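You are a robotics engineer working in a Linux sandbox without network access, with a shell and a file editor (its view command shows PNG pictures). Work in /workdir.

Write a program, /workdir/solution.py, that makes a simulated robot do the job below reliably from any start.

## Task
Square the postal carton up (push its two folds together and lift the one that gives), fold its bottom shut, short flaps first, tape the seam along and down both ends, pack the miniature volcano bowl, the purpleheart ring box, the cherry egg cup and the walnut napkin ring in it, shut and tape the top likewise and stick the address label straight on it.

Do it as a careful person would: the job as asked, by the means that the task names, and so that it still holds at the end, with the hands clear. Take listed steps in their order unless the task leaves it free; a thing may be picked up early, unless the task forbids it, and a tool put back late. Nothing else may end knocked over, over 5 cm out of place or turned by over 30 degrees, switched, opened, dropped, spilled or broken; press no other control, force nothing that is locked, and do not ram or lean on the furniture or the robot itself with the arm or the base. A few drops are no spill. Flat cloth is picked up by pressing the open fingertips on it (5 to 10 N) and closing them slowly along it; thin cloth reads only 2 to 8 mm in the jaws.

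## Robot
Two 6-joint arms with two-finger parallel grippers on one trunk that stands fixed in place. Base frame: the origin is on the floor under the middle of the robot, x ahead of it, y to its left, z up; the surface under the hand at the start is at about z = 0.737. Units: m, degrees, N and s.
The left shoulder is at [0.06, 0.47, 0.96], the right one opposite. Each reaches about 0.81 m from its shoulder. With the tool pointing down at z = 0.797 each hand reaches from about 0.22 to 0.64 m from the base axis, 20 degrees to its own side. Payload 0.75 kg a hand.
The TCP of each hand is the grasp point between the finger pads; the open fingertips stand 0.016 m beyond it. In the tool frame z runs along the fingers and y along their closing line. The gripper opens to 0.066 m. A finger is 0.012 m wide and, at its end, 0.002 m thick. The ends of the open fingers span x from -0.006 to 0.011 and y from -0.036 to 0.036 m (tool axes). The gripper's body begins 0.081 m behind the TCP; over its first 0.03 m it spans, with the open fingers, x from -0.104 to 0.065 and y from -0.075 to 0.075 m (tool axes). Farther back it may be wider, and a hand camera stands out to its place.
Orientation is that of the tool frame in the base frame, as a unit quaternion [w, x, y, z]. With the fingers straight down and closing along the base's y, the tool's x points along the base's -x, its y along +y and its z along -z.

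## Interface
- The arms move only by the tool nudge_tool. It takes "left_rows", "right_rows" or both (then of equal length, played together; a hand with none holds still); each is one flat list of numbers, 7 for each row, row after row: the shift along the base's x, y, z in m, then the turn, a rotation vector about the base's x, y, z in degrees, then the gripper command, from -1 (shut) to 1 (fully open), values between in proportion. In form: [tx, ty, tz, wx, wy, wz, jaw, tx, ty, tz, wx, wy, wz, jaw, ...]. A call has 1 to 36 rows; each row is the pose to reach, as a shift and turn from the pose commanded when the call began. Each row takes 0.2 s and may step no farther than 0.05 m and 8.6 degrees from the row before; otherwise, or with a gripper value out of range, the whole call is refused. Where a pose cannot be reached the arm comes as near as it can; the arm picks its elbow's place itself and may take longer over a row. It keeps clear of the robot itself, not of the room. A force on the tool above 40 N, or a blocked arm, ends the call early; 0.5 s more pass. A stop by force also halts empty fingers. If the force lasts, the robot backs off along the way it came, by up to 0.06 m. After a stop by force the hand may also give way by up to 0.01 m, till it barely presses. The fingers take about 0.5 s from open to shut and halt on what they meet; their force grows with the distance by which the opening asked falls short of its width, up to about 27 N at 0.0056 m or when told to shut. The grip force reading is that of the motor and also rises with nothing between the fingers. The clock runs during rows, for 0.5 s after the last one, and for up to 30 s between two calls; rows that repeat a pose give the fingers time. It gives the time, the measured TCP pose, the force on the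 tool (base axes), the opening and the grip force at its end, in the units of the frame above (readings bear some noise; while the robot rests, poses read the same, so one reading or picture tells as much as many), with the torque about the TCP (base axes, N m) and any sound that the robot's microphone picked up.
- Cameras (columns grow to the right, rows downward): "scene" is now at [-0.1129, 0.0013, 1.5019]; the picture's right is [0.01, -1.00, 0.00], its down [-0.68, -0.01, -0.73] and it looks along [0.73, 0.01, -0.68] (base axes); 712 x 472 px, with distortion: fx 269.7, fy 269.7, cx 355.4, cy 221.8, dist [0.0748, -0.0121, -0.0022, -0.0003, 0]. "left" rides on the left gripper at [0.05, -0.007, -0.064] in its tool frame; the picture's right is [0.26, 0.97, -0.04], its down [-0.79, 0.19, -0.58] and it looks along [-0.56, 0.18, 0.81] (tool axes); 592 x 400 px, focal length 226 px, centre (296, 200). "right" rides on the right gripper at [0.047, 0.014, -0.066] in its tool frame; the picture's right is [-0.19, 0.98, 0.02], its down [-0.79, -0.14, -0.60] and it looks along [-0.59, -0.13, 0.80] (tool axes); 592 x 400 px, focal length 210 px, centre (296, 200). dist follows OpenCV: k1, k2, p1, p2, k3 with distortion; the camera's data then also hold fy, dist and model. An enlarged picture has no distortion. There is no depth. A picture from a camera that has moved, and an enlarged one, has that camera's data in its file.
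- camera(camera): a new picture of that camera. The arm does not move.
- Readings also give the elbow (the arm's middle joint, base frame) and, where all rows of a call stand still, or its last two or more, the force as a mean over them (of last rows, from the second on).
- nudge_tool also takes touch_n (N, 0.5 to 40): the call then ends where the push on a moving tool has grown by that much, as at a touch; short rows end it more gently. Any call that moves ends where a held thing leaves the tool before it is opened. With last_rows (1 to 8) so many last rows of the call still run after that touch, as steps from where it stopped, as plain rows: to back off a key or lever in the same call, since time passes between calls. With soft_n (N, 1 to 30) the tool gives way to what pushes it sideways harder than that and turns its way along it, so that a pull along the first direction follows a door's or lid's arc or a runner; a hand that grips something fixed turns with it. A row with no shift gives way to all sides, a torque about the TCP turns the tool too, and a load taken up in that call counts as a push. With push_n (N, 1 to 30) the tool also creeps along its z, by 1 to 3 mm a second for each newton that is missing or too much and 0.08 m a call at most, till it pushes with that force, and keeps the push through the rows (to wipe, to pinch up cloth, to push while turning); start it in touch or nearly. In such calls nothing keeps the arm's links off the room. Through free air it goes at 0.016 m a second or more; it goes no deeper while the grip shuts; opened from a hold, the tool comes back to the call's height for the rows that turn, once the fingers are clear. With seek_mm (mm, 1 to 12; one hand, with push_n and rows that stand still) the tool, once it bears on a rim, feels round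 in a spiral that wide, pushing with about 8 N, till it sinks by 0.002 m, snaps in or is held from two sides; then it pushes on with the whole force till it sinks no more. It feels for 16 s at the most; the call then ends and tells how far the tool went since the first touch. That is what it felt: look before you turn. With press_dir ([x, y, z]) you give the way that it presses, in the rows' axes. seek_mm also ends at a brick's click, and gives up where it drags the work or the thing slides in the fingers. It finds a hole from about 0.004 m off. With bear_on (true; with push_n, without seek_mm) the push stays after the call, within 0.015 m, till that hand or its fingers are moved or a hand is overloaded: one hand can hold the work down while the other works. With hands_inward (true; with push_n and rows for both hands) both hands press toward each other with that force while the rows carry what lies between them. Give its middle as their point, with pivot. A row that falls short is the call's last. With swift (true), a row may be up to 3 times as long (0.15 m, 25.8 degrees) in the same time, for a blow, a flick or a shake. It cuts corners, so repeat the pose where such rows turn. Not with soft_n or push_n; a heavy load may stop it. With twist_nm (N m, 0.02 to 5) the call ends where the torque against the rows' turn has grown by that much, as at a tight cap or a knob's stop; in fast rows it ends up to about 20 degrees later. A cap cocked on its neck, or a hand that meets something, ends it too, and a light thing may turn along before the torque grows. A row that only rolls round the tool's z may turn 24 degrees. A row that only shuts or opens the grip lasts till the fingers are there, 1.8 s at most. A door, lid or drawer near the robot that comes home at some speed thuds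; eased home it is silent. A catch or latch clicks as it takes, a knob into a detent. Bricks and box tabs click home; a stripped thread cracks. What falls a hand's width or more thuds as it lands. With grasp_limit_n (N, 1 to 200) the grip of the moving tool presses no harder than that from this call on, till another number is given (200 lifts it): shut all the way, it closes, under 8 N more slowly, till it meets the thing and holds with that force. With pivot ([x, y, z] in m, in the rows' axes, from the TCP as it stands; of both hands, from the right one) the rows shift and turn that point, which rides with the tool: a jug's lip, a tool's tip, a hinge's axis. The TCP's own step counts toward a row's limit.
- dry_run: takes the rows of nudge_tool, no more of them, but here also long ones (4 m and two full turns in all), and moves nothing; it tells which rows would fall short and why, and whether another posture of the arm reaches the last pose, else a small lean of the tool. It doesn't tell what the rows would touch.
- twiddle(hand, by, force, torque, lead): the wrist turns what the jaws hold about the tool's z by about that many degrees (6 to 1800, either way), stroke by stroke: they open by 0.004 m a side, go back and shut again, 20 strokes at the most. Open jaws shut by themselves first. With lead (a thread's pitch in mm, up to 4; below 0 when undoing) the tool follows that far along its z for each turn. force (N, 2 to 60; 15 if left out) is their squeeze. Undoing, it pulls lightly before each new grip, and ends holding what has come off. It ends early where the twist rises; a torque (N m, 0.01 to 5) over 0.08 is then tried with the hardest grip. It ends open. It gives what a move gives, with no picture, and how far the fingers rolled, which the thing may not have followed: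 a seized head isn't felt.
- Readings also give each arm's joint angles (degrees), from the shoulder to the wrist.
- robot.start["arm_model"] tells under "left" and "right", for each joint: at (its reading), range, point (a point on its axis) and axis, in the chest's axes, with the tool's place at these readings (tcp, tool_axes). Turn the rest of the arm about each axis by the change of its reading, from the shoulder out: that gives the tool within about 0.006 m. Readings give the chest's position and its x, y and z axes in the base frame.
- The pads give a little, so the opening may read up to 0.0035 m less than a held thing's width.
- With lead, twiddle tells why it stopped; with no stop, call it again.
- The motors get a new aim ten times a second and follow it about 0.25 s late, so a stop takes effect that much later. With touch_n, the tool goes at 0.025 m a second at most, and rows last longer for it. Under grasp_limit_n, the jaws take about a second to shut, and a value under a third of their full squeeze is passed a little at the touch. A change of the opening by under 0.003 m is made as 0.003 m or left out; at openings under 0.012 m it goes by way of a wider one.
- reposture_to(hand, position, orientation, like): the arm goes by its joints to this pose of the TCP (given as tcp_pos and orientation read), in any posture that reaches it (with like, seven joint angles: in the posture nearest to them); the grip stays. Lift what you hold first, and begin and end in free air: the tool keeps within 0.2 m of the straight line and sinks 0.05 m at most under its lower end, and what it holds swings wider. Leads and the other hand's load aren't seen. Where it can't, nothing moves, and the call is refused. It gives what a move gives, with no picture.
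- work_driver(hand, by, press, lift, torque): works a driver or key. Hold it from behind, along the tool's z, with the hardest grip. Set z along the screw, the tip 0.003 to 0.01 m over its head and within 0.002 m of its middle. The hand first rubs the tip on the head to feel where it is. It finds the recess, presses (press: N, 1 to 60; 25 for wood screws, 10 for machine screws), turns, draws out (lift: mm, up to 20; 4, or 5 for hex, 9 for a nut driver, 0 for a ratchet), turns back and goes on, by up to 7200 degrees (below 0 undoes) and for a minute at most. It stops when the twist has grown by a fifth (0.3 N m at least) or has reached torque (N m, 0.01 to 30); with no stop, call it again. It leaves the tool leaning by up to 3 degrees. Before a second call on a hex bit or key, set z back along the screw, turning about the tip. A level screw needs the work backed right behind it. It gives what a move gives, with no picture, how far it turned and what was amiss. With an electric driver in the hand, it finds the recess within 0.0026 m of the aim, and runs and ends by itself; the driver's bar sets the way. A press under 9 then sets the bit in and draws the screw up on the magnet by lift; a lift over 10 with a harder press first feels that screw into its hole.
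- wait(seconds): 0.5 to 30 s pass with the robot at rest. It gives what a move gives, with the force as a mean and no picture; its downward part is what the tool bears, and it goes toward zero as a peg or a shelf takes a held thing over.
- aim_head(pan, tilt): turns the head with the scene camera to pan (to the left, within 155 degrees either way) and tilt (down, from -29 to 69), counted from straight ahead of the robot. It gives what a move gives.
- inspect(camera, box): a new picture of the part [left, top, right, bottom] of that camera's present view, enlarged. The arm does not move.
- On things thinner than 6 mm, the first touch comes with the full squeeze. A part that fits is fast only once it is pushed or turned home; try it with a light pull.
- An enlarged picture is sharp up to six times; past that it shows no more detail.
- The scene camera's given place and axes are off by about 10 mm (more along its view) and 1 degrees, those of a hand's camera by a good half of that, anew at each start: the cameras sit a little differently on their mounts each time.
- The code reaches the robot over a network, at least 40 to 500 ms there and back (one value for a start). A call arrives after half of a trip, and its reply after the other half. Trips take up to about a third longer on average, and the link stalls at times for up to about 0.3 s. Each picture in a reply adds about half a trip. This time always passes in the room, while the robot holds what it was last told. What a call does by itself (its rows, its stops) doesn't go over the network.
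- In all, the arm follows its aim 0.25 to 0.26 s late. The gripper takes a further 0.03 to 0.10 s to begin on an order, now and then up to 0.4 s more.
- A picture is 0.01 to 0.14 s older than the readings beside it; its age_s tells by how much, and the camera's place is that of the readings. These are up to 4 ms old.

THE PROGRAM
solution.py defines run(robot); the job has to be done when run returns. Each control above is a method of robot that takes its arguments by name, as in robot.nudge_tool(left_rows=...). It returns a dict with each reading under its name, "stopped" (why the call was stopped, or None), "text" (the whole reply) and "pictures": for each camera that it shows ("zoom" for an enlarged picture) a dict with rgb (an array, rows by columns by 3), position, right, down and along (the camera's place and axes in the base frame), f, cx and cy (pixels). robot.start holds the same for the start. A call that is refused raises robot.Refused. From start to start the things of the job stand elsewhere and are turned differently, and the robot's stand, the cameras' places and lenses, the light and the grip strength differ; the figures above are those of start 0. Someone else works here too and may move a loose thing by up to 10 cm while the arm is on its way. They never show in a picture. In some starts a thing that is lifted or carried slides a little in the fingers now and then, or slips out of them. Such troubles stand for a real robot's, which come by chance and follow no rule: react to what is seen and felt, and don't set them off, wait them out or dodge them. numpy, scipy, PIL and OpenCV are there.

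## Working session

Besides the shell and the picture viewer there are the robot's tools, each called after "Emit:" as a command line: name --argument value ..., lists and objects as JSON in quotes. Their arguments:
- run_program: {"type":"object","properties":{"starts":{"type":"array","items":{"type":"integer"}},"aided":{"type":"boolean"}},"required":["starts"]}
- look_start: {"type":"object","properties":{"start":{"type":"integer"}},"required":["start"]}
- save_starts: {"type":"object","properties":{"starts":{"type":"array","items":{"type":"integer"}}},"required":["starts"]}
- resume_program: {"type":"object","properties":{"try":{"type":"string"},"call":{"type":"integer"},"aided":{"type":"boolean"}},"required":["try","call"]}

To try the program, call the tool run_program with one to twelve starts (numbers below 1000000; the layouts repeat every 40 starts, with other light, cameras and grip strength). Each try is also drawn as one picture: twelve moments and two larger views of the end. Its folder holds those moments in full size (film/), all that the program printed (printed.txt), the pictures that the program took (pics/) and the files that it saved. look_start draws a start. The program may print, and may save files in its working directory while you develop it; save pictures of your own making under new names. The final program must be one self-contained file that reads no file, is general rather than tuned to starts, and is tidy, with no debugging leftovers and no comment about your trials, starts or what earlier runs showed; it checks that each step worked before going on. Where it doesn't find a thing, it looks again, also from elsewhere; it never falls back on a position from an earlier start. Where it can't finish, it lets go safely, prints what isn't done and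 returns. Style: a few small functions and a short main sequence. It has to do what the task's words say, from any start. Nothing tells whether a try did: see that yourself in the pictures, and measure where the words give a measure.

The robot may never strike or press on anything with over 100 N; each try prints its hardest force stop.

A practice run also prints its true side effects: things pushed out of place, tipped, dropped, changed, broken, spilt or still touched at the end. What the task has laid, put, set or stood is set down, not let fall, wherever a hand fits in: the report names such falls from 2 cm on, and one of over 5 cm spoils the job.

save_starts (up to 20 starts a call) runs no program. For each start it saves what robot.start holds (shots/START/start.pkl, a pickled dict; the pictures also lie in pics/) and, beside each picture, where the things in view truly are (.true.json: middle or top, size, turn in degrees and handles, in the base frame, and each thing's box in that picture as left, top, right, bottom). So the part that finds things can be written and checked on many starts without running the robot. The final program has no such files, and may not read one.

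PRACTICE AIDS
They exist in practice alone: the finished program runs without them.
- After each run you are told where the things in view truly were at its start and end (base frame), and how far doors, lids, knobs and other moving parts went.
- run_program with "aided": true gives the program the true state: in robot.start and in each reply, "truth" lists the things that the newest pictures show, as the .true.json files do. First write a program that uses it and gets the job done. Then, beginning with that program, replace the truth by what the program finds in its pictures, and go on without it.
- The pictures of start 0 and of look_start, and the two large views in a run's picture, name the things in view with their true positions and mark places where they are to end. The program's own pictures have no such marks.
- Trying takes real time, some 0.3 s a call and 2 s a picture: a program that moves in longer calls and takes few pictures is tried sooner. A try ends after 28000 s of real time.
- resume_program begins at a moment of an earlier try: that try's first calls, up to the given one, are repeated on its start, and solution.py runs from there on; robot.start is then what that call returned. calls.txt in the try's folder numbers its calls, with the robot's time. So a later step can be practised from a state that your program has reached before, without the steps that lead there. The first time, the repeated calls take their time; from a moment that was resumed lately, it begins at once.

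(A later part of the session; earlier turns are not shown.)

```bash
cd /workdir && cat src/a_core.py src/b_plan.py
```

```text
"""Square a postal carton up, shut and tape its bottom, pack it, shut and tape its top, and label it."""
import re
from collections import namedtuple
from contextlib import suppress
from functools import partial
from itertools import islice, product, takewhile

import cv2
import numpy as np
from numpy.linalg import norm
from scipy.optimize import least_squares
from scipy.spatial import ConvexHull
from scipy.spatial.transform import Rotation as Rot

X, Y, Z = np.eye(3)
SIDE = {"left": 1.0, "right": -1.0}


class Failed(Exception):
    """A step of the job could not be done."""


def unit(v):
    v = np.asarray(v, float)
    return v / norm(v)


def turn(axis, degrees):
    return Rot.from_rotvec(unit(axis) * np.radians(degrees)).as_matrix()


def rotvec(R):
    return np.degrees(Rot.from_matrix(R).as_rotvec())


def tool_axes(along, camera_side):
    """Tool orientation with the fingers along one vector and the camera toward the other."""
    z = unit(along)
    x = unit(camera_side - z * (z @ camera_side))
    return np.column_stack([x, np.cross(z, x), z])


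DOWN = tool_axes(-Z, -X)
UPPER, FORE, HAND, KINK = 0.306, 0.300, 0.200, 11.3


def joints(side, p, R):
    """Joint angles that put the TCP at this pose, or None if it is out of reach."""
    w = p - HAND * R[:, 2] - np.array([0.06, 0.47 * SIDE[side], 0.96])
    r, d = np.hypot(w[0], w[1]), norm(w)
    if d > UPPER + FORE - 1e-3:
        return None
    yaw = np.degrees(np.arctan2(w[1], w[0]))
    bend = np.degrees(np.arccos((d * d - UPPER ** 2 - FORE ** 2) / (2 * UPPER * FORE)))
    lean = np.degrees(np.arctan2(r, w[2]) - np.arccos((d * d + UPPER ** 2 - FORE ** 2) / (2 * UPPER * d)))
    F = turn(Z, yaw) @ turn(Y, lean + bend - 90)
    M = F.T @ R @ np.array([[0, 0, -1], [0, 1, 0], [1, 0, 0.]])
    a, b, c = Rot.from_matrix(M).as_euler("XYX", degrees=True)
    s = -SIDE[side]
    return np.array([s * yaw, lean - KINK, 0, bend + KINK, s * a, b, s * c])


def tool_pose(side, q):
    """Pose of the TCP at these joint angles."""
    s = -SIDE[side]
    upper = turn(Z, s * q[0]) @ turn(Y, q[1] + KINK)
    fore = upper @ turn(Y, q[3] - KINK - 90)
    R = fore @ Rot.from_euler("XYX", [s * q[4], q[5], s * q[6]], degrees=True).as_matrix() @ np.array([[0, 0, 1], [0, 1, 0], [-1, 0, 0.]])
    return np.array([0.06, 0.47 * SIDE[side], 0.96]) + UPPER * upper[:, 2] + FORE * fore[:, 0] + HAND * R[:, 2], R


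LOW = np.array([-175, -104, -999, 2, -175, -105, -175.])
HIGH = np.array([175, 70, 999, 178, 175, 126, 175.])
STIFFNESS = np.array([72, 210, 1, 210, 65, 100, 7.])
SAG = np.array([0, 2.2, 0, 2.0, 4.0, 2.0, 0])
FRICTION = np.array([0.25, 0.03, 0, 0.38, 0.2, 0.1, 0.35])
LOAD_FRICTION = np.array([0, 1.15, 0, 0.3, 0.5, 0.3, 0])
OPEN, SHUT, NO_PUSH = 1.0, -1.0, np.zeros(3)
Pose = namedtuple("Pose", "p R jaw push", defaults=(None, None, None, NO_PUSH))
Tool = namedtuple("Tool", "tip centre weight")
FINGERS = Tool(0.016 * Z, 0 * Z, 0.0)


def tip_at(point, R, jaw=None, push=NO_PUSH):
    """The pose that puts the fingertips at a point, pushing with a force."""
    return Pose(point - 0.016 * R[:, 2], R, jaw, push)


def margin(q):
    """Degrees left to the nearest joint limit."""
    return -99.0 if q is None else float(min((q - LOW).min(), (HIGH - q).min()))


def blend(R0, R1, t):
    return Rot.from_rotvec(np.radians(rotvec(R1 @ R0.T)) * t).as_matrix() @ R0


def strides(a, b, step, swing):
    """How many rows it takes from one pose to another."""
    return max(1, int(np.ceil(max(norm(b.p - a.p) / step, norm(rotvec(b.R @ a.R.T)) / swing, norm(b.push - a.push) / 3))))


def between(a, b, count):
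    return [Pose(a.p + (b.p - a.p) * t, blend(a.R, b.R, t), b.jaw, a.push + (b.push - a.push) * t)
            for t in np.arange(1, count + 1) / count]


class Arm:
    """One arm: where its hand is, the pose wanted of it, and the pose commanded to get there."""
    tool, error = FINGERS, np.zeros(10)

    def __init__(self, side, rig):
        self.side, self.rig, self.trim = side, rig, np.zeros((2, 7))
        self.read(rig.robot.start)
        self.rest(OPEN)

    def move(self, *poses, **options):
        self.rig.move(*({self: pose} for pose in poses), **options)

    def swing(self, pose):
        self.rig.swing(**{self.side: pose})

    def pose(self, q):
        """The true pose at these joint readings. The arm's error is an offset for each joint and a shift of its shoulder."""
        p, R = tool_pose(self.side, q + self.error[:7])
        return Pose(p + self.error[7:], R)

    def angles(self, pose):
        q = joints(self.side, pose.p - self.error[7:], pose.R)
        return None if q is None else q - self.error[:7]

    def read(self, reply):
        s = self.side
        if s + "_tcp_pos" in reply:
            p, self.q, self.force = (np.array(reply[s + key], float) for key in ("_tcp_pos", "_joint angles", "_contact_force"))
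            self.told, self.gap = Pose(p, Rot.from_quat(np.roll(reply[s + "_orientation"], -1)).as_matrix()), reply[s + "_finger_gap"]
            true, (p, R) = self.pose(self.q), tool_pose(s, self.q)
            self.p, self.R = self.told.p + true.p - p, true.R @ R.T @ self.told.R
            self.tip = self.p + 0.016 * self.R[:, 2]

    def command(self, pose):
        """The pose to command next so that the soft, sticky joints come to rest at the wanted one."""
        q = self.angles(pose)
        if q is None:
            return pose
        nudged = [self.pose(q + 0.01 * e) for e in np.eye(7)]
        tip, mass, load = (np.degrees([n.p - pose.p + (n.R - pose.R) @ point for n in nudged]) / 0.01
                           for point in (self.tool.tip, -0.11 * Z, self.tool.centre))
        strain = np.degrees((tip @ pose.push + load[:, 2] * self.tool.weight) / STIFFNESS)
        self.way, self.last = np.clip(self.way + (q + 0.2 * strain - self.last) / 0.15, -1, 1), q + 0.2 * strain
        q = q + strain + SAG * mass[:, 2] + (FRICTION + LOAD_FRICTION * np.abs(mass[:, 2])) * self.way
        return Pose(*tool_pose(self.side, np.clip(q + (self.trim * self.shares()).sum(0), LOW + 0.3, HIGH - 0.3)), pose.jaw)

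    def shares(self):
        return np.array([1 + self.way, 1 - self.way]) / 2

    def rest(self, jaw):
        """Aim at the pose that the arm is in."""
        self.goal, self.way, self.last = Pose(self.p, self.R, jaw), np.zeros(7), self.angles(self)
        self.last = self.q if self.last is None else self.last
        self.sent = self.command(self.goal)

    def learn(self):
        """After a move in free air, what is missing corrects later moves, mostly those the same way."""
        wanted, got = self.angles(self.goal), self.angles(self)
        if wanted is not None and got is not None and abs(got[5]) > 12:
            self.trim = np.clip(self.trim + np.clip(wanted - got, -1, 1) * (0.25 + 0.5 * self.shares()), -2.5, 2.5)


class Rig:
    """The robot with its two arms."""

    def __init__(self, robot):
        self.robot = robot
        self.left, self.right = self.arms = Arm("left", self), Arm("right", self)

    def call(self, name, **arguments):
        reply = getattr(self.robot, name)(**arguments)
        self.left.read(reply)
        self.right.read(reply)
        return reply

    def move(self, *stops, step=0.03, swing=7.0, hold=0, free=False, **options):
        """Straight lines through stops, each a pose for both hands or a dict with that of one."""
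        rows = {}
        for stop in stops:
            stop = stop if isinstance(stop, dict) else dict(zip(self.arms, stop))
            count = max(strides(rows.setdefault(arm, [arm.goal])[-1], pose, step, swing) for arm, pose in stop.items())
            for arm, pose in stop.items():
                rows[arm] += between(rows[arm][-1], pose, count)
        self.play({arm: r[1:] + r[-1:] * hold for arm, r in rows.items()}, free, options)

    def swing(self, left=None, right=None):
        """Through free air joint by joint, over whatever is in the way."""
        ways = {arm: free_way(arm, pose, self.solids()) for arm, pose in zip(self.arms, (left, right))
                if pose and (strides(pose, arm.goal, 0.001, 1) > 1 or pose.jaw not in (None, arm.goal.jaw))}
        if ways:
            count = max(map(len, ways.values()))
            self.play({arm: way + way[-1:] * (count - len(way)) for arm, way in ways.items()}, True, {})

    def play(self, poses, free, options):
        rows = {arm: [(arm.goal, arm.sent)] for arm in poses}
        commands = {arm: [arm.command(pose) for pose in poses[arm]] for arm in poses}
        for i in range(len(next(iter(poses.values())))):
            count = max(strides(rows[arm][-1][1], commands[arm][i], 0.049, 8.4) for arm in poses)
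            for arm in poses:
                rows[arm] += [(poses[arm][i], c) for c in between(rows[arm][-1][1], commands[arm][i], count)]
        rows = {arm: r[1:] for arm, r in rows.items()}
        while all(rows.values()):
            count = min(len(list(takewhile(lambda row: norm(rotvec(row[1].R @ arm.sent.R.T)) < 140, r[:36])))
                        for arm, r in rows.items())
            reply = self.call("nudge_tool", **options, **{
                arm.side + "_rows": [float(v) for _, c in r[:count] for v in (*(c.p - arm.sent.p), *rotvec(c.R @ arm.sent.R.T), c.jaw)]
                for arm, r in rows.items()})
            slip = re.search(r"stopped in row (\d+).*left the tool", reply["text"])
            count = min(count, int(slip[1])) if slip else count
            for arm, r in rows.items():
                arm.goal, arm.sent = r[count - 1]
                rows[arm] = r[count:]
            if reply["stopped"] or "out of reach" in reply["text"]:
                for arm in rows:
                    self.stay(arm)
                if not slip or any(arm.goal.jaw == SHUT and arm.gap < 0.001 for arm in rows):
                    raise Failed("a thing slipped from the hand" if slip else "a move was cut short")
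                return self.play({arm: [pose for pose, _ in r] for arm, r in rows.items()}, False, options)
        for arm in rows if free else ():
            if norm(arm.p - poses[arm][-1].p) > 0.022:
                log('  !! resync', arm.side, fmt(1000 * (arm.p - arm.goal.p)))  # dbg
                self.stay(arm)
                arm.move(poses[arm][-1])
            arm.learn()

    def stay(self, arm):
        """After a move that was cut short, aim at the pose that the arm has got to."""
        arm.rest(arm.goal.jaw)
        c = arm.sent
        try:
            self.call("reposture_to", hand=arm.side, position=c.p.tolist(), like=arm.q.tolist(),
                      orientation=np.roll(Rot.from_matrix(c.R).as_quat(), 1).tolist())
        except self.robot.Refused:
            arm.sent = arm.told._replace(jaw=c.jaw)


Solid = namedtuple("Solid", "centre along half round top")
PLATFORM = Solid(np.zeros(3), X, (0.165, 0.7), 0.0, 0.835)
TABLE = Solid(np.zeros(3), X, (2, 2), 0.0, 0.75)
TABLE_BACK = Solid(np.array([0.89, 0, 0]), X, (0.2, 1), 0.0, 1.01)
FINGER = np.array([(x * s, y, z, r) for s in (1, -1) for x, y, z, r in (
    (4, 1, 14, 2), (7, 4, 0, 4.5), (9, 7, -15, 7.5), (11, 12, -35, 12), (13, 12, -58, 13))]) / 1000
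BODY = np.array([(0, y, z, 18) for y in range(-60, 61, 30) for z in (-89, -118)] + [
    (0, 0, -150, 35), (0, 0, -195, 38), (-42, 0, -125, 18), (-88, 0, -120, 26), (52, 0, -78, 12)]) / 1000


def heading(degrees):
    return turn(Z, degrees) @ X


def bearing(v):
    return np.degrees(np.arctan2(v[1], v[0]))


def slope(u, degrees):
    """The direction that rises from a level one by so many degrees."""
    return np.cos(np.radians(degrees)) * u + np.sin(np.radians(degrees)) * Z


def axes(along):
    """Level axes: along, to its left, and up."""
    return np.array([[along[0], -along[1], 0], [along[1], along[0], 0], [0, 0, 1]])


def balls(pose):
    """The hand as a set of balls: their centres and radii."""
    finger = FINGER + [0, (pose.jaw + 1) * 0.0165, 0, 0]
    both = np.vstack([finger, finger * [1, -1, 1, 1], BODY])
    return pose.p + both[:, :3] @ pose.R.T, both[:, 3]


def distance(points, solid):
    """How far points are from an upright block with rounded corners."""
    d = np.abs((points - solid.centre) @ axes(solid.along))[..., :2] - solid.half
    side = norm(np.maximum(d, 0), axis=-1) + np.minimum(d.max(-1), 0) - solid.round
    over = points[..., 2] - solid.top
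    return np.hypot(np.maximum(side, 0), np.maximum(over, 0)) + np.minimum(np.maximum(side, over), 0)


def clearance(pose, solids):
    centres, radii = balls(pose)
    return min((distance(centres, solid) - radii).min() for solid in [PLATFORM, *solids])


def ease(arm, poses, solids=()):
    """Above 0 if the arm reaches these poses and touches nothing; 1 with room to spare."""
    worst = 1.0
    for pose in poses:
        q = arm.angles(pose)
        if margin(q) < 0:
            return -9.0
        worst = min(worst, margin(q) / 10, (q[5] - 15) / 12, (165 - abs(q[4])) / 15, clearance(pose, solids) / 0.015)
    return worst


def shifted(pose, by):
    return pose._replace(p=pose.p + by)


def above(pose, height=0.08):
    return shifted(pose, height * Z)._replace(push=NO_PUSH)


def moved(pose, R, about, to):
    """A pose that rides on a thing which turns about a point and takes that point to another."""
    return pose._replace(p=to + R @ (pose.p - about), R=R @ pose.R, push=R @ pose.push)


def finger_at(point, R, side, push=NO_PUSH, gap=0.066):
    """The pose that puts the tip of one open finger, that toward a side, at a point."""
    return tip_at(point - gap / 2 * R[:, 1] * np.sign(R[:, 1] @ side), R, gap / 0.033 - 1, push)


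def gap(a, b):
    """The level gap from the outline of one block to another block."""
    edge = np.linspace(-1, 1, 13)
    outline = np.array([(*p, 0) for t in edge for s in (-1, 1) for p in ((t, s), (s, t))]) * [*a.half, 0]
    return distance(a.centre + outline @ axes(a.along).T, b._replace(top=9)).min() - a.round


def bounds(parts, yaw):
    """The upright block around some parts."""
    points = corners(parts) @ turn(Z, yaw)
    low, high = points.min(0), points.max(0)
    half = (high - low)[:2] / 2
    radius = half.min() if parts[0].shape[1] > 4 else 0.0
    return Solid(turn(Z, yaw) @ (*low[:2] + half, low[2]), heading(yaw), half - radius, radius, high[2])


def free_way(arm, pose, solids):
    """The rows that take an arm to a pose by its joints, with the shoulder raised as far as the room asks."""
    q, jaw, solids = arm.angles(pose), arm.goal.jaw if pose.jaw is None else pose.jaw, [TABLE, *solids]
    if margin(q) < 0:
        raise Failed(f"a place is out of the {arm.side} arm's reach")

    def leg(a, b):
        poses = [arm.pose(angles) for angles in np.linspace(a, b, 9)]
        count = max(strides(*pair, 0.04 / 8, 7.5 / 8) for pair in zip(poses, poses[1:]))
        return [arm.pose(angles)._replace(jaw=jaw) for angles in np.linspace(a, b, count + 1)[1:]]
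    ends, ways = [(end.p, clearance(end, solids)) for end in (arm.goal, pose._replace(jaw=jaw))], []
    for lifts in sorted(product((0, 7, 15, 25), repeat=2), key=sum):
        stops = [arm.q, *(np.array([arm.q, q]) - np.outer(lifts, np.eye(7)[1])), q]
        way = [row for a, b in zip(stops, stops[1:]) if norm(a - b) > 0 for row in leg(a, b)] or [pose._replace(jaw=jaw)]
        lack = max(min(0.035, *(room + 0.15 * norm(row.p - p) for p, room in ends)) - clearance(row, solids) for row in way)
        if lack < 0.004:
            return way
        ways.append((lack + sum(lifts) / 5000, way))
    log('  !! tight swing', arm.side, round(1000 * min(w[0] for w in ways)))  # dbg
    return min(ways, key=lambda way: way[0])[1]


def feel_down(arm, depth=0.02):
    """Lower a hand bit by bit until it bears on something; gives how far it went."""
    before, start = arm.force[2], arm.goal.p[2]
    while arm.force[2] < max(before, 0) + 5 and arm.goal.p[2] > start - depth:
        arm.move(shifted(arm.goal, -0.0025 * Z))
    return start - arm.goal.p[2]
```

```bash
cd /workdir && cat src/c_vision.py src/d_things.py
```

```text
class View:
    """A camera, set right by a shift and a turn. Pixels are complex numbers: column + 1j * row."""

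    def __init__(self, picture, error):
        self.f, self.middle, self.size = picture["f"], picture["cx"] + 1j * picture["cy"], np.array(picture["rgb"].shape[1::-1])
        self.given = picture["position"], np.column_stack([picture[k] for k in ("right", "down", "along")])
        self.correct(error)

    def correct(self, error):
        self.error, self.eye, self.axes = error, self.given[0] + error[:3], Rot.from_rotvec(error[3:]).as_matrix() @ self.given[1]
        return self

    def pixel(self, points):
        d = (points - self.eye) @ self.axes
        return self.middle + self.f * (d[..., 0] + 1j * d[..., 1]) / np.maximum(d[..., 2], 0.01)

    def hull(self, points):
        pixels = self.pixel(points)
        return cv2.convexHull(np.int32(np.c_[pixels.real, pixels.imag].round()))


class Shot(View):
    """A picture with its tones (brightness, redness, yellowness) and the doubled directions of its edges."""

    def __init__(self, picture, error):
        super().__init__(picture, error)
        self.rgb = picture["rgb"]  # dbg
        light = np.log(cv2.GaussianBlur(np.float32(picture["rgb"]), (0, 0), 1) + 8)
        self.tone = light @ np.float32([[1 / 3, 1, 0.5], [1 / 3, -1, 0.5], [1 / 3, 0, -1]])
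        edges = (cv2.Sobel(self.tone, -1, 1, 0) + 1j * cv2.Sobel(self.tone, -1, 0, 1)) ** 2
        edges = (edges / (np.median(np.abs(edges), (0, 1)) + 1e-6)).sum(-1)
        self.edges = np.float32(np.dstack([edges.real, edges.imag]) / (np.abs(edges) + 30)[..., None])

    def keep_white(self):
        """Keep only the edges around what is whitest."""
        white = cv2.morphologyEx(self.tone[..., 0] - self.tone[..., 2], cv2.MORPH_CLOSE, np.ones((15, 15)))
        self.edges *= cv2.morphologyEx(np.uint8(white > np.percentile(white, 98) - 0.3), cv2.MORPH_GRADIENT, np.ones((9, 9)))[..., None]

    def blank(self, parts):
        """Drop the edges that belong to a known thing."""
        hull = self.hull(corners(parts))
        cv2.polylines(cv2.fillConvexPoly(self.edges, hull, 0), [hull], True, 0, 4)

    def matcher(self, parts, blur, hiders=()):
        """A function that tells, for sets of these parts' corners, how well their outline lies on the picture's edges."""
        a, b, t = outline(parts, self, max(3, 1.5 * blur), hiders)
        field = cv2.GaussianBlur(self.edges, (0, 0), blur)

        def match(points):
            pixels = np.complex64(self.pixel(points))
            d = pixels[:, b] - pixels[:, a] + np.float32(1e-6)
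            return -(sample(field, pixels[:, a] + t * d).view(np.complex64)[..., 0] * d.conj() / d).real.mean(-1)
        return match if len(t) else lambda points: np.zeros(len(points))

    def match(self, parts, blur=1, hiders=()):
        return self.matcher(parts, blur, hiders)(corners(parts)[None])[0]


def sample(image, pixels):
    return cv2.remap(image, np.float32(pixels.real), np.float32(pixels.imag), cv2.INTER_LINEAR)


def block(centre, edges):
    """A part is a convex body between two rings of corners. This one has three edge vectors."""
    return centre + np.array([[(-1, -1, s), (1, -1, s), (1, 1, s), (-1, 1, s)] for s in (-1, 1)]) @ np.array(edges) / 2


def turned(*profiles, at=(0, 0, 0)):
    """Round upright parts, each from the radius and height of its lower and its upper rim."""
    ring = np.array([heading(a) for a in range(0, 360, 15)])
    return [at + np.array([r0 * ring + h0 * Z, r1 * ring + h1 * Z]) for r0, h0, r1, h1 in profiles]


def corners(parts):
    return np.concatenate(parts, None).reshape(-1, 3)


def hidden(points, eye, part):
    planes = ConvexHull(part.reshape(-1, 3)).equations
    near, far = (p @ planes[:, :3].T + planes[:, 3] + 1e-4 for p in (eye, points))
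    t = near / (near - far + 1e-12)
    return np.where(near > far, t, 0).max(-1) < np.minimum(np.where(near < far, t, 1).min(-1), 1)


def outline(parts, view, spacing, hiders):
    """Points on the visible edges of parts, each as the numbers of two corners and its share of the way between them."""
    points, lines, first = corners(parts), [], 0
    for low, high in parts:
        k = np.arange(len(low))
        facing = (np.cross(np.roll(low, -1, 0) - low, high - low) * (view.eye - low)).sum(-1) > 0
        sides, rim = k[(facing != np.roll(facing, 1)) | (len(k) == 4)], np.c_[k, np.roll(k, -1)]
        lines.append(first + np.vstack([rim, rim + len(k), np.c_[sides, sides + len(k)]]))
        first += 2 * len(k)
    lines = np.vstack(lines)
    ends = np.r_[0, np.cumsum(np.abs(np.diff(view.pixel(points)[lines])))]
    t, line = np.modf(np.interp(np.arange(0.5, ends[-1], spacing), ends, range(len(ends))))
    a, b = lines[line.astype(int)].T
    points = points[a] + t[:, None] * (points[b] - points[a])
    seen = ~np.any([hidden(points, view.eye, part) for part in (*parts, *hiders)], 0)
    return a[seen], b[seen], np.float32(t[seen])


def fit(shot, model, guess, spread, blurs=(8, 4, 2, 1), hiders=()):
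    """The best match of a model with a picture, and the model's numbers for it, about so far from a guess."""
    best, scatter, random = np.array(guess, float), 0, np.random.default_rng(0)
    for blur in blurs:
        parts = model(*best)
        match, points = shot.matcher(parts, blur, hiders), corners(parts)
        slopes = np.array([corners(model(*best + step)) - points for step in np.diag(spread) / 20]) * 20
        mean, scatter = np.zeros(len(best)), scatter + np.eye(len(best)) * (blur / blurs[0]) ** 2
        for _ in range(4):
            trials = random.multivariate_normal(mean, scatter, 100 * len(best))
            doubt = 0.002 / blur * ((trials + (best - guess) / spread) ** 2).sum(1)
            elite = trials[np.argsort(doubt - match(points + np.tensordot(trials, slopes, 1)))[:6 * len(best)]]
            mean, scatter = elite.mean(0), 1.5 * np.cov(elite.T)
        best += mean * spread
    return shot.match(model(*best), 1, hiders), best


def best_of(scored):
    return max(scored, key=lambda pair: pair[0])


def search(shot, thing, area, turns):
    """The best match of a thing anywhere in an area, turned by up to so many degrees either way, and the thing there."""
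    size = norm(corners(thing.shape(*thing.place[3:]))[:, :2], axis=1).max()
    grain, found = 0.002 + size / 70, []
    tiles = np.ceil(np.ptp(area, axis=1) / (0.12 + 1.3 * size)).astype(int)
    tile, blur, stride = np.ptp(area, axis=1) / tiles, grain * shot.f / norm(shot.eye - (*np.mean(area, 1), thing.table)), 200 * grain / size
    shifts = np.array(list(product(*(np.arange(-side / 2, side / 2, 1.4 * grain) for side in tile), [0])))
    for i, j, yaw in product(*map(range, tiles), np.arange(-turns, turns + 1, stride)):
        place = np.r_[np.min(area, 1) + tile * (i + 0.5, j + 0.5), thing.place[2] + yaw, thing.place[3:]]
        parts = thing.model(*place)
        matches = shot.matcher(parts, blur)(corners(parts) + shifts[:, None])
        place[:2] += shifts[matches.argmax(), :2]
        found.append((matches.max(), *place))
    spread = (grain, grain, stride / 2, *thing.spread[3:])
    match, place = best_of(fit(shot, thing.model, guess[1:], spread, (blur, (blur + 1) / 2, 1)) for guess in sorted(found)[-5:])
    return match, thing._replace(place=place)


LONG, SHORT, WALL, FLAP, BOARD = 0.21, 0.15, 0.101, 0.075, 0.004
LEVEL = (90, 90, 90, 90)
LYING, UPRIGHT, ON_END = np.eye(3), turn(X, 90), turn(Y, 90) @ turn(X, 90)
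LABEL, FEEDER = np.array([0.114, 0.076, 0.0003]), 0.075
CUP, RING, CASE, BOWL = ITEMS = "egg cup", "napkin ring", "ring box", "volcano bowl"
Kind = namedtuple("Kind", "area turns parts_mm")
KINDS = {
    "carton": Kind(((0.24, 0.62), (-0.38, 0.02)), 90, None),
    "tape gun": Kind(((0.3, 0.64), (-0.64, -0.22)), 90, [
        *turned((54, 5, 54, 53), (37, 52, 37, 53.2), (14, 53, 14, 58), at=(37, 9, 0)), *turned((12, 5, 12, 55), at=(140, -50, 0)),
        block((107, -11.7, 29), [(46, -87.5, 0), (0.3, 0, 0), (0, 0, 48)]), block((-89, -17, 29), np.diag((128, 20, 27)))]),
    "label feeder": Kind(((0.42, 0.68), (-0.12, 0.36)), 70, [
        block(1000 * FEEDER * Z, np.diag(1000 * LABEL)), block((31, 0, 36), np.diag((108, 119, 72)))]),
    "screw rack": Kind(((0.32, 0.6), (0.1, 0.5)), 90, [
        block((0, 0, 14), np.diag((240, 60, 28))), block((100, 0, 102), np.diag((14, 70, 14)))]),
    CUP: Kind(((0.22, 0.68), (-0.2, 0.4)), 0, turned((19, 0, 19, 1.5), (19.5, 22, 23, 40.5), (20.5, 39, 20.5, 40.7))),
    RING: Kind(((0.22, 0.68), (-0.2, 0.4)), 0, turned((23, 0, 24.5, 8.5), (24, 24, 23.5, 31), (17, 30, 17, 31.2))),
    CASE: Kind(((0.22, 0.68), (-0.2, 0.4)), 0, turned((22.5, 0, 22.5, 28.5), (6, 37, 6, 37.5))),
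    BOWL: Kind(((0.22, 0.68), (-0.2, 0.4)), 90, [turned((12, 0, 21, 12))[0] * (1.3, 1, 1), *turned((13, 12.2, 4.5, 21))])}


def rigid_shape(name, size=1.0):
    return [part * size / 1000 for part in KINDS[name].parts_mm]


def carton_shape(stance, base, angle, *flaps):
    """Each wall with its two flaps. The carton's own axes run along its front wall, toward the flaps that move, and to the back."""
    end, parts = slope(X, angle), []
    for k, (along, middle) in enumerate(((X, -SHORT * end), (end, LONG * X), (-X, SHORT * end), (-end, -LONG * X))):
        out = np.cross(Y, along)
        middle, (length, height) = (middle + BOARD * out) / 2, (SHORT, WALL - 2 * BOARD) if k % 2 else (LONG, WALL)
        parts.append(block(middle, (length * along, height * Y, BOARD * out)))
        for side, fold in ((Y, np.radians(flaps[k])), (-Y, np.radians(base))):
            flap = side * np.cos(fold) - out * np.sin(fold)
            parts.append(block(middle + (height * side + FLAP * flap) / 2, ((length - 0.006) * along, FLAP * flap, BOARD * np.cross(along, flap))))
    parts = np.array(parts) @ stance.T
    return parts - parts[..., 2].min() * Z


def placed(parts, pose):
    return [part @ pose.R.T + pose.p for part in parts]


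class Thing(namedtuple("Thing", "shape table place spread")):
    """Something on the table. Its place is x, y, yaw and the numbers of its shape; each is unsure by its spread."""

    def model(self, x, y, yaw, *own):
        return placed(self.shape(*own), Pose((x, y, self.table), turn(Z, yaw)))

    parts = property(lambda self: self.model(*self.place))
    solid = property(lambda self: bounds(self.parts, self.place[2]))
    pose = property(lambda self: Pose(np.array([*self.place[:2], self.table]), turn(Z, self.place[2])))


class Carton(namedtuple("Carton", "centre yaw angle stance flaps base", defaults=(2, LYING, (0, 0, 0, 0), 0))):
    """The angle is that of its walls. Upright, its flaps are the left, far, right and near one; base is the fold of those below."""
    axes = property(lambda self: turn(Z, self.yaw) @ self.stance)
    upright = property(lambda self: self.stance[2, 1] > 0.5)
    seam = property(lambda self: heading(self.yaw))
    left = property(lambda self: heading(self.yaw + 90))
    rim = property(lambda self: self.centre + (WALL / 2 - 0.003) * Z)
    lid = property(lambda self: self.centre + (WALL + BOARD) / 2 * Z)


PARK = Pose(np.array([0.3, 0.45, 1.03]), DOWN), Pose(np.array([0.4, -0.45, 1.12]), DOWN)


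class Worker(Rig):
    """The robot with what it has seen."""
    gun_out = pressed = False

    def __init__(self, robot):
        super().__init__(robot)
        self.table, self.things, self.matches, self.carton, self.hoped, self.attempt = 0.74, {}, {}, None, [], 0
        self.call("aim_head", pan=-10, tilt=52)
        self.head = self.view("scene")

    def view(self, camera):
        view = View(self.call("camera", camera=camera)["pictures"][camera], np.zeros(6))
        if camera in SIDE:
            arm = getattr(self, camera)
            R = arm.R @ arm.told.R.T
            view.correct(np.r_[arm.p + R @ (view.eye - arm.told.p) - view.eye, np.radians(rotvec(R))])
        return view

    def look(self, points, border, camera="scene"):
        """An enlarged picture of some points, with a border in metres."""
        view = self.head if camera == "scene" else self.view(camera)
        pixels = view.pixel(np.reshape(points, (-1, 1, 3)) + border * np.vstack([view.axes.T, -view.axes.T]))
        box = np.clip([(pixels.real.min(), pixels.imag.min()), (pixels.real.max(), pixels.imag.max())], 0, view.size - 1)
        return Shot(self.call("inspect", camera=camera, box=[int(v) for v in box.flat])["pictures"]["zoom"], view.error)

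    def look_for(self, name, points, border, camera="scene"):
        shot = self.look(points, border, camera)
        for other in self.things.keys() - {name} if name in ITEMS else ():
            shot.blank(self.things[other].parts)
        return shot

    def look_closely(self, name, guesses):
        shot = self.look_for(name, np.vstack([corners(guess.parts) for guess in guesses]), 0.07 if name in ITEMS else 0.04)
        match, place, guess = best_of((*fit(shot, guess.model, guess.place, guess.spread), guess) for guess in guesses)
        if name == "carton" and guess.spread[-1] > 1:
            for k in range(4, 8):
                place[k] = max((place[k], *range(-20, 111, 10)), key=lambda fold: shot.match(
                    guess.model(*place[:k], fold, *place[k + 1:]), 3) - abs(fold - place[k]) / 20000)
            match, place = fit(shot, guess.model, place, np.divide(guess.spread, 2), (4, 2, 1))
        return match, guess._replace(place=place)

    def see(self, name, guesses=None):
        """Look at a thing where it should be; failing that, search for it with the head and then with a hand's camera."""
        guesses, (area, turns, _) = guesses or [self.things[name]], KINDS[name]
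        known, best = guesses if name in self.matches else [], self.matches.get(name, 0)
        match, thing = self.look_closely(name, known) if known else (0, None)
        if match <= 0.72 * best:
            log('  search', name, f'{match:.2f} {best:.2f}')  # dbg
            side, ground, best = "left" if sum(area[1]) > 0 else "right", list(product(*area, [self.table])), 0
            for camera in ("scene", side):
                self.swing(*PARK)
                if camera == side:
                    self.swing(**{side: Pose(np.array([0.28, 0.2 * SIDE[side], 1.1]), DOWN)})
                shot = self.look_for(name, ground, 0.04 if name in ITEMS else 0.13, camera)
                self.swing(*PARK)
                match, thing = self.look_closely(name, [*known, best_of(search(shot, guess, area, turns) for guess in guesses)[1]])
                if match > (0.17 if name == "carton" else 0.28):
                    break
            else:
                raise Failed(f"the {name} was not found")
        seen(self, name, thing, match)  # dbg
        self.things[name], self.matches[name] = thing, max(match, best)
        return thing

    def approach(self, name, left=None, right=None):
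        """Take the hands near a thing and see that it is still there."""
        before = corners(self.things[name].parts)
        self.swing(left, right)
        shifts = corners(self.see(name).parts) - before
        if norm(shifts.mean(0)) > 0.007 or name not in ITEMS and np.abs(shifts).max() > 0.015:
            raise Failed(f"the {name} was moved")
        self.swing(left, right)

    def solids(self, *without):
        """The things seen on the table, and its crowded back and left end, as blocks."""
        found = [TABLE_BACK]
        for name, thing in self.things.items():
            if name not in without:
                found += [thing.solid] if name in (*ITEMS, "carton") else [bounds([part], thing.place[2]) for part in thing.parts]
            if name == "screw rack":
                found.append(Solid(thing.pose.p + 0.17 * thing.pose.R[:, 1], thing.pose.R[:, 0], (0.2, 0.12), 0.0, self.table + 0.07))
        return found


def lying(fold, yaw, angle=2):
    """The carton lying on its front wall, with its left fold at a point of the table."""
    return Carton(fold + (LONG * heading(yaw) + SHORT * slope(heading(yaw), angle)) / 2 + BOARD * Z, yaw, angle)


def left_fold(carton):
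    return carton.centre - lying(np.zeros(3), carton.yaw, carton.angle).centre


def as_carton(thing):
    (stance, base), (yaw, angle, *flaps) = thing.shape.args, thing.place[2:]
    return Carton(corners(thing.parts[::3]).mean(0), yaw, max(angle, 1), stance, flaps, base)


def as_thing(carton, table):
    loose = carton.upright and norm(np.subtract(carton.flaps, LEVEL)) > 1
    return Thing(partial(carton_shape, carton.stance, carton.base), table, (*carton.centre[:2], carton.yaw, carton.angle, *carton.flaps),
                 (0.012, 0.012, 5, min(5, carton.angle / 3), *4 * [6 if loose else 0.01]))


def see_carton(g, *cartons):
    """Look which of these states the carton is in, and just how."""
    g.swing(*PARK)
    g.carton = as_carton(g.see("carton", [as_thing(carton, g.table) for carton in cartons]))
    return g.carton


WEDGE = np.array([(3.1 + s * (5.5 + d / 4), y, 16.3 - d) for d in (0, 10, 26) for y in (0.3 + d / 26, 2.3 + 0.31 * d) for s in (1, -1)]) / 1000
SHOWN = np.array([[(0.3, 0.2, 0.9), (0.42, 0.18, 0.89), (0.44, -0.06, 0.9), (0.29, -0.08, 0.89), (0.3, 0.05, 0.97)],
                  [(0.3, -0.36, 0.9), (0.46, -0.3, 0.9), (0.44, -0.08, 0.9), (0.3, 0.05, 0.89), (0.3, -0.15, 0.97)]])
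USUAL_ERRORS = np.r_[3 * [0.008], 3 * [0.015], 2 * [0.7, 0.6, 0, 0.7, 2.5, 2, 2.5, 0.004, 0.004, 0.003]]


def showing_poses(g, arm, point, random):
    """Poses of all kinds in which the head sees both open fingertips at a point."""
    for R in Rot.from_quat(random.normal(size=(3000, 4))).as_matrix():
        pose, (across, _, along) = tip_at(point, R, OPEN), np.abs(unit(g.head.eye - point) @ R)
        if across > 0.45 and along < 0.7 and ease(arm, [pose], [TABLE._replace(top=0.86), TABLE_BACK]) > 0.8 and abs(arm.angles(pose)[4]) < 110:
            yield pose


def fingertips(arm, before, shot):
    """The pixels of the open fingertips that have come into a picture, each with its place on the hand."""
    change = shot.tone - before.tone
    dark = np.median(shot.tone[change[..., 0] < np.percentile(change[..., 0], 3)], 0)
    finger = np.sign(norm(change, axis=-1) - np.maximum(0.25, norm(shot.tone - dark, axis=-1))) * (norm(before.tone - dark, axis=-1) > 0.35)
    wedges, matches = [(WEDGE + arm.gap / 2 * Y) * (1, s, 1) for s in (1, -1)], []
    for wedge in wedges:
        end, whole = (cv2.fillConvexPoly(np.zeros_like(finger), shot.hull(arm.p + part @ arm.R.T), 1) for part in (wedge[:8], wedge))
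        shape = (2 * whole - 1) * cv2.dilate(end, np.ones((19, 19)))
        matches.append(cv2.matchTemplate(np.pad(finger, 120), shape, cv2.TM_CCORR) / (np.abs(shape).sum() + 1))
    for wedge, own, other in zip(wedges, matches, matches[::-1]):
        (x, y), tip = cv2.minMaxLoc(own + cv2.dilate(other, np.ones((31, 31))))[3], wedge[:4].mean(0)
        if own[y, x] > 0.72:
            yield shot.pixel(arm.p + arm.R @ tip) + complex(x - 120, y - 120), tip


def calibrate(g):
    """Set the head's camera and both arms right by the sight of the fingertips."""
    sights, random = [], np.random.default_rng(0)
    for arm, points in zip(g.arms, SHOWN):
        g.swing(*PARK)
        for point, before in [(point, g.look(point, 0.075)) for point in points]:
            for pose in islice(showing_poses(g, arm, point, random), 3):
                arm.swing(pose)
                shot = g.look(point, 0.075)
                sights += [(arm, arm.q, before, *found) for found in fingertips(arm, before, shot)]

    def misses(errors):
        eye, g.left.error, g.right.error = np.split(errors * USUAL_ERRORS, (6, 16))
        d = np.array([(view.correct(eye).pixel(*placed([tip], arm.pose(q))) - pixel) / view.f for arm, q, view, pixel, tip in sights])
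        return np.r_[1000 * d.real, 1000 * d.imag, errors]
    errors = least_squares(misses, least_squares(misses, np.zeros(26), loss="soft_l1").x, loss="cauchy", f_scale=2).x
    r = np.abs(misses(errors)[:-26])  # dbg
    eye, g.left.error, g.right.error = np.split(errors * USUAL_ERRORS, (6, 16))
    g.head.correct(eye)
    log('calib', len(sights), f'{np.median(r):.2f} {np.percentile(r, 90):.1f} |', fmt(eye * 1000), *('| ' + fmt(a.error * np.r_[7 * [10], 3 * [1000]]) for a in g.arms))  # dbg


def survey(g):
    """Find the table's height by a touch on the flat carton, and then every thing."""
    calibrate(g)
    flat = see_carton(g, Carton(np.zeros(3), -90), Carton(np.zeros(3), 90))
    touch = tip_at(flat.centre + 0.03 * Z, tool_axes(slope(heading(40), -80), -X), SHUT)
    g.right.swing(above(touch, 0.04))
    g.right.move(touch, free=True)
    feel_down(g.right, 0.05)
    g.table = g.right.tip[2] - 0.0132
    g.right.move(above(touch, 0.04))
    g.swing(*(pose._replace(jaw=OPEN) for pose in PARK))
    see_carton(g, flat)
    for name in list(KINDS)[1:]:
        own = (1,) if name in ITEMS else ()
        g.see(name, [Thing(partial(rigid_shape, name), g.table, (0, 0, 0, *own), (0.005, 0.005, 5, *np.multiply(own, 0.04)))])
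    g.gun_home = g.things["tape gun"].pose
```

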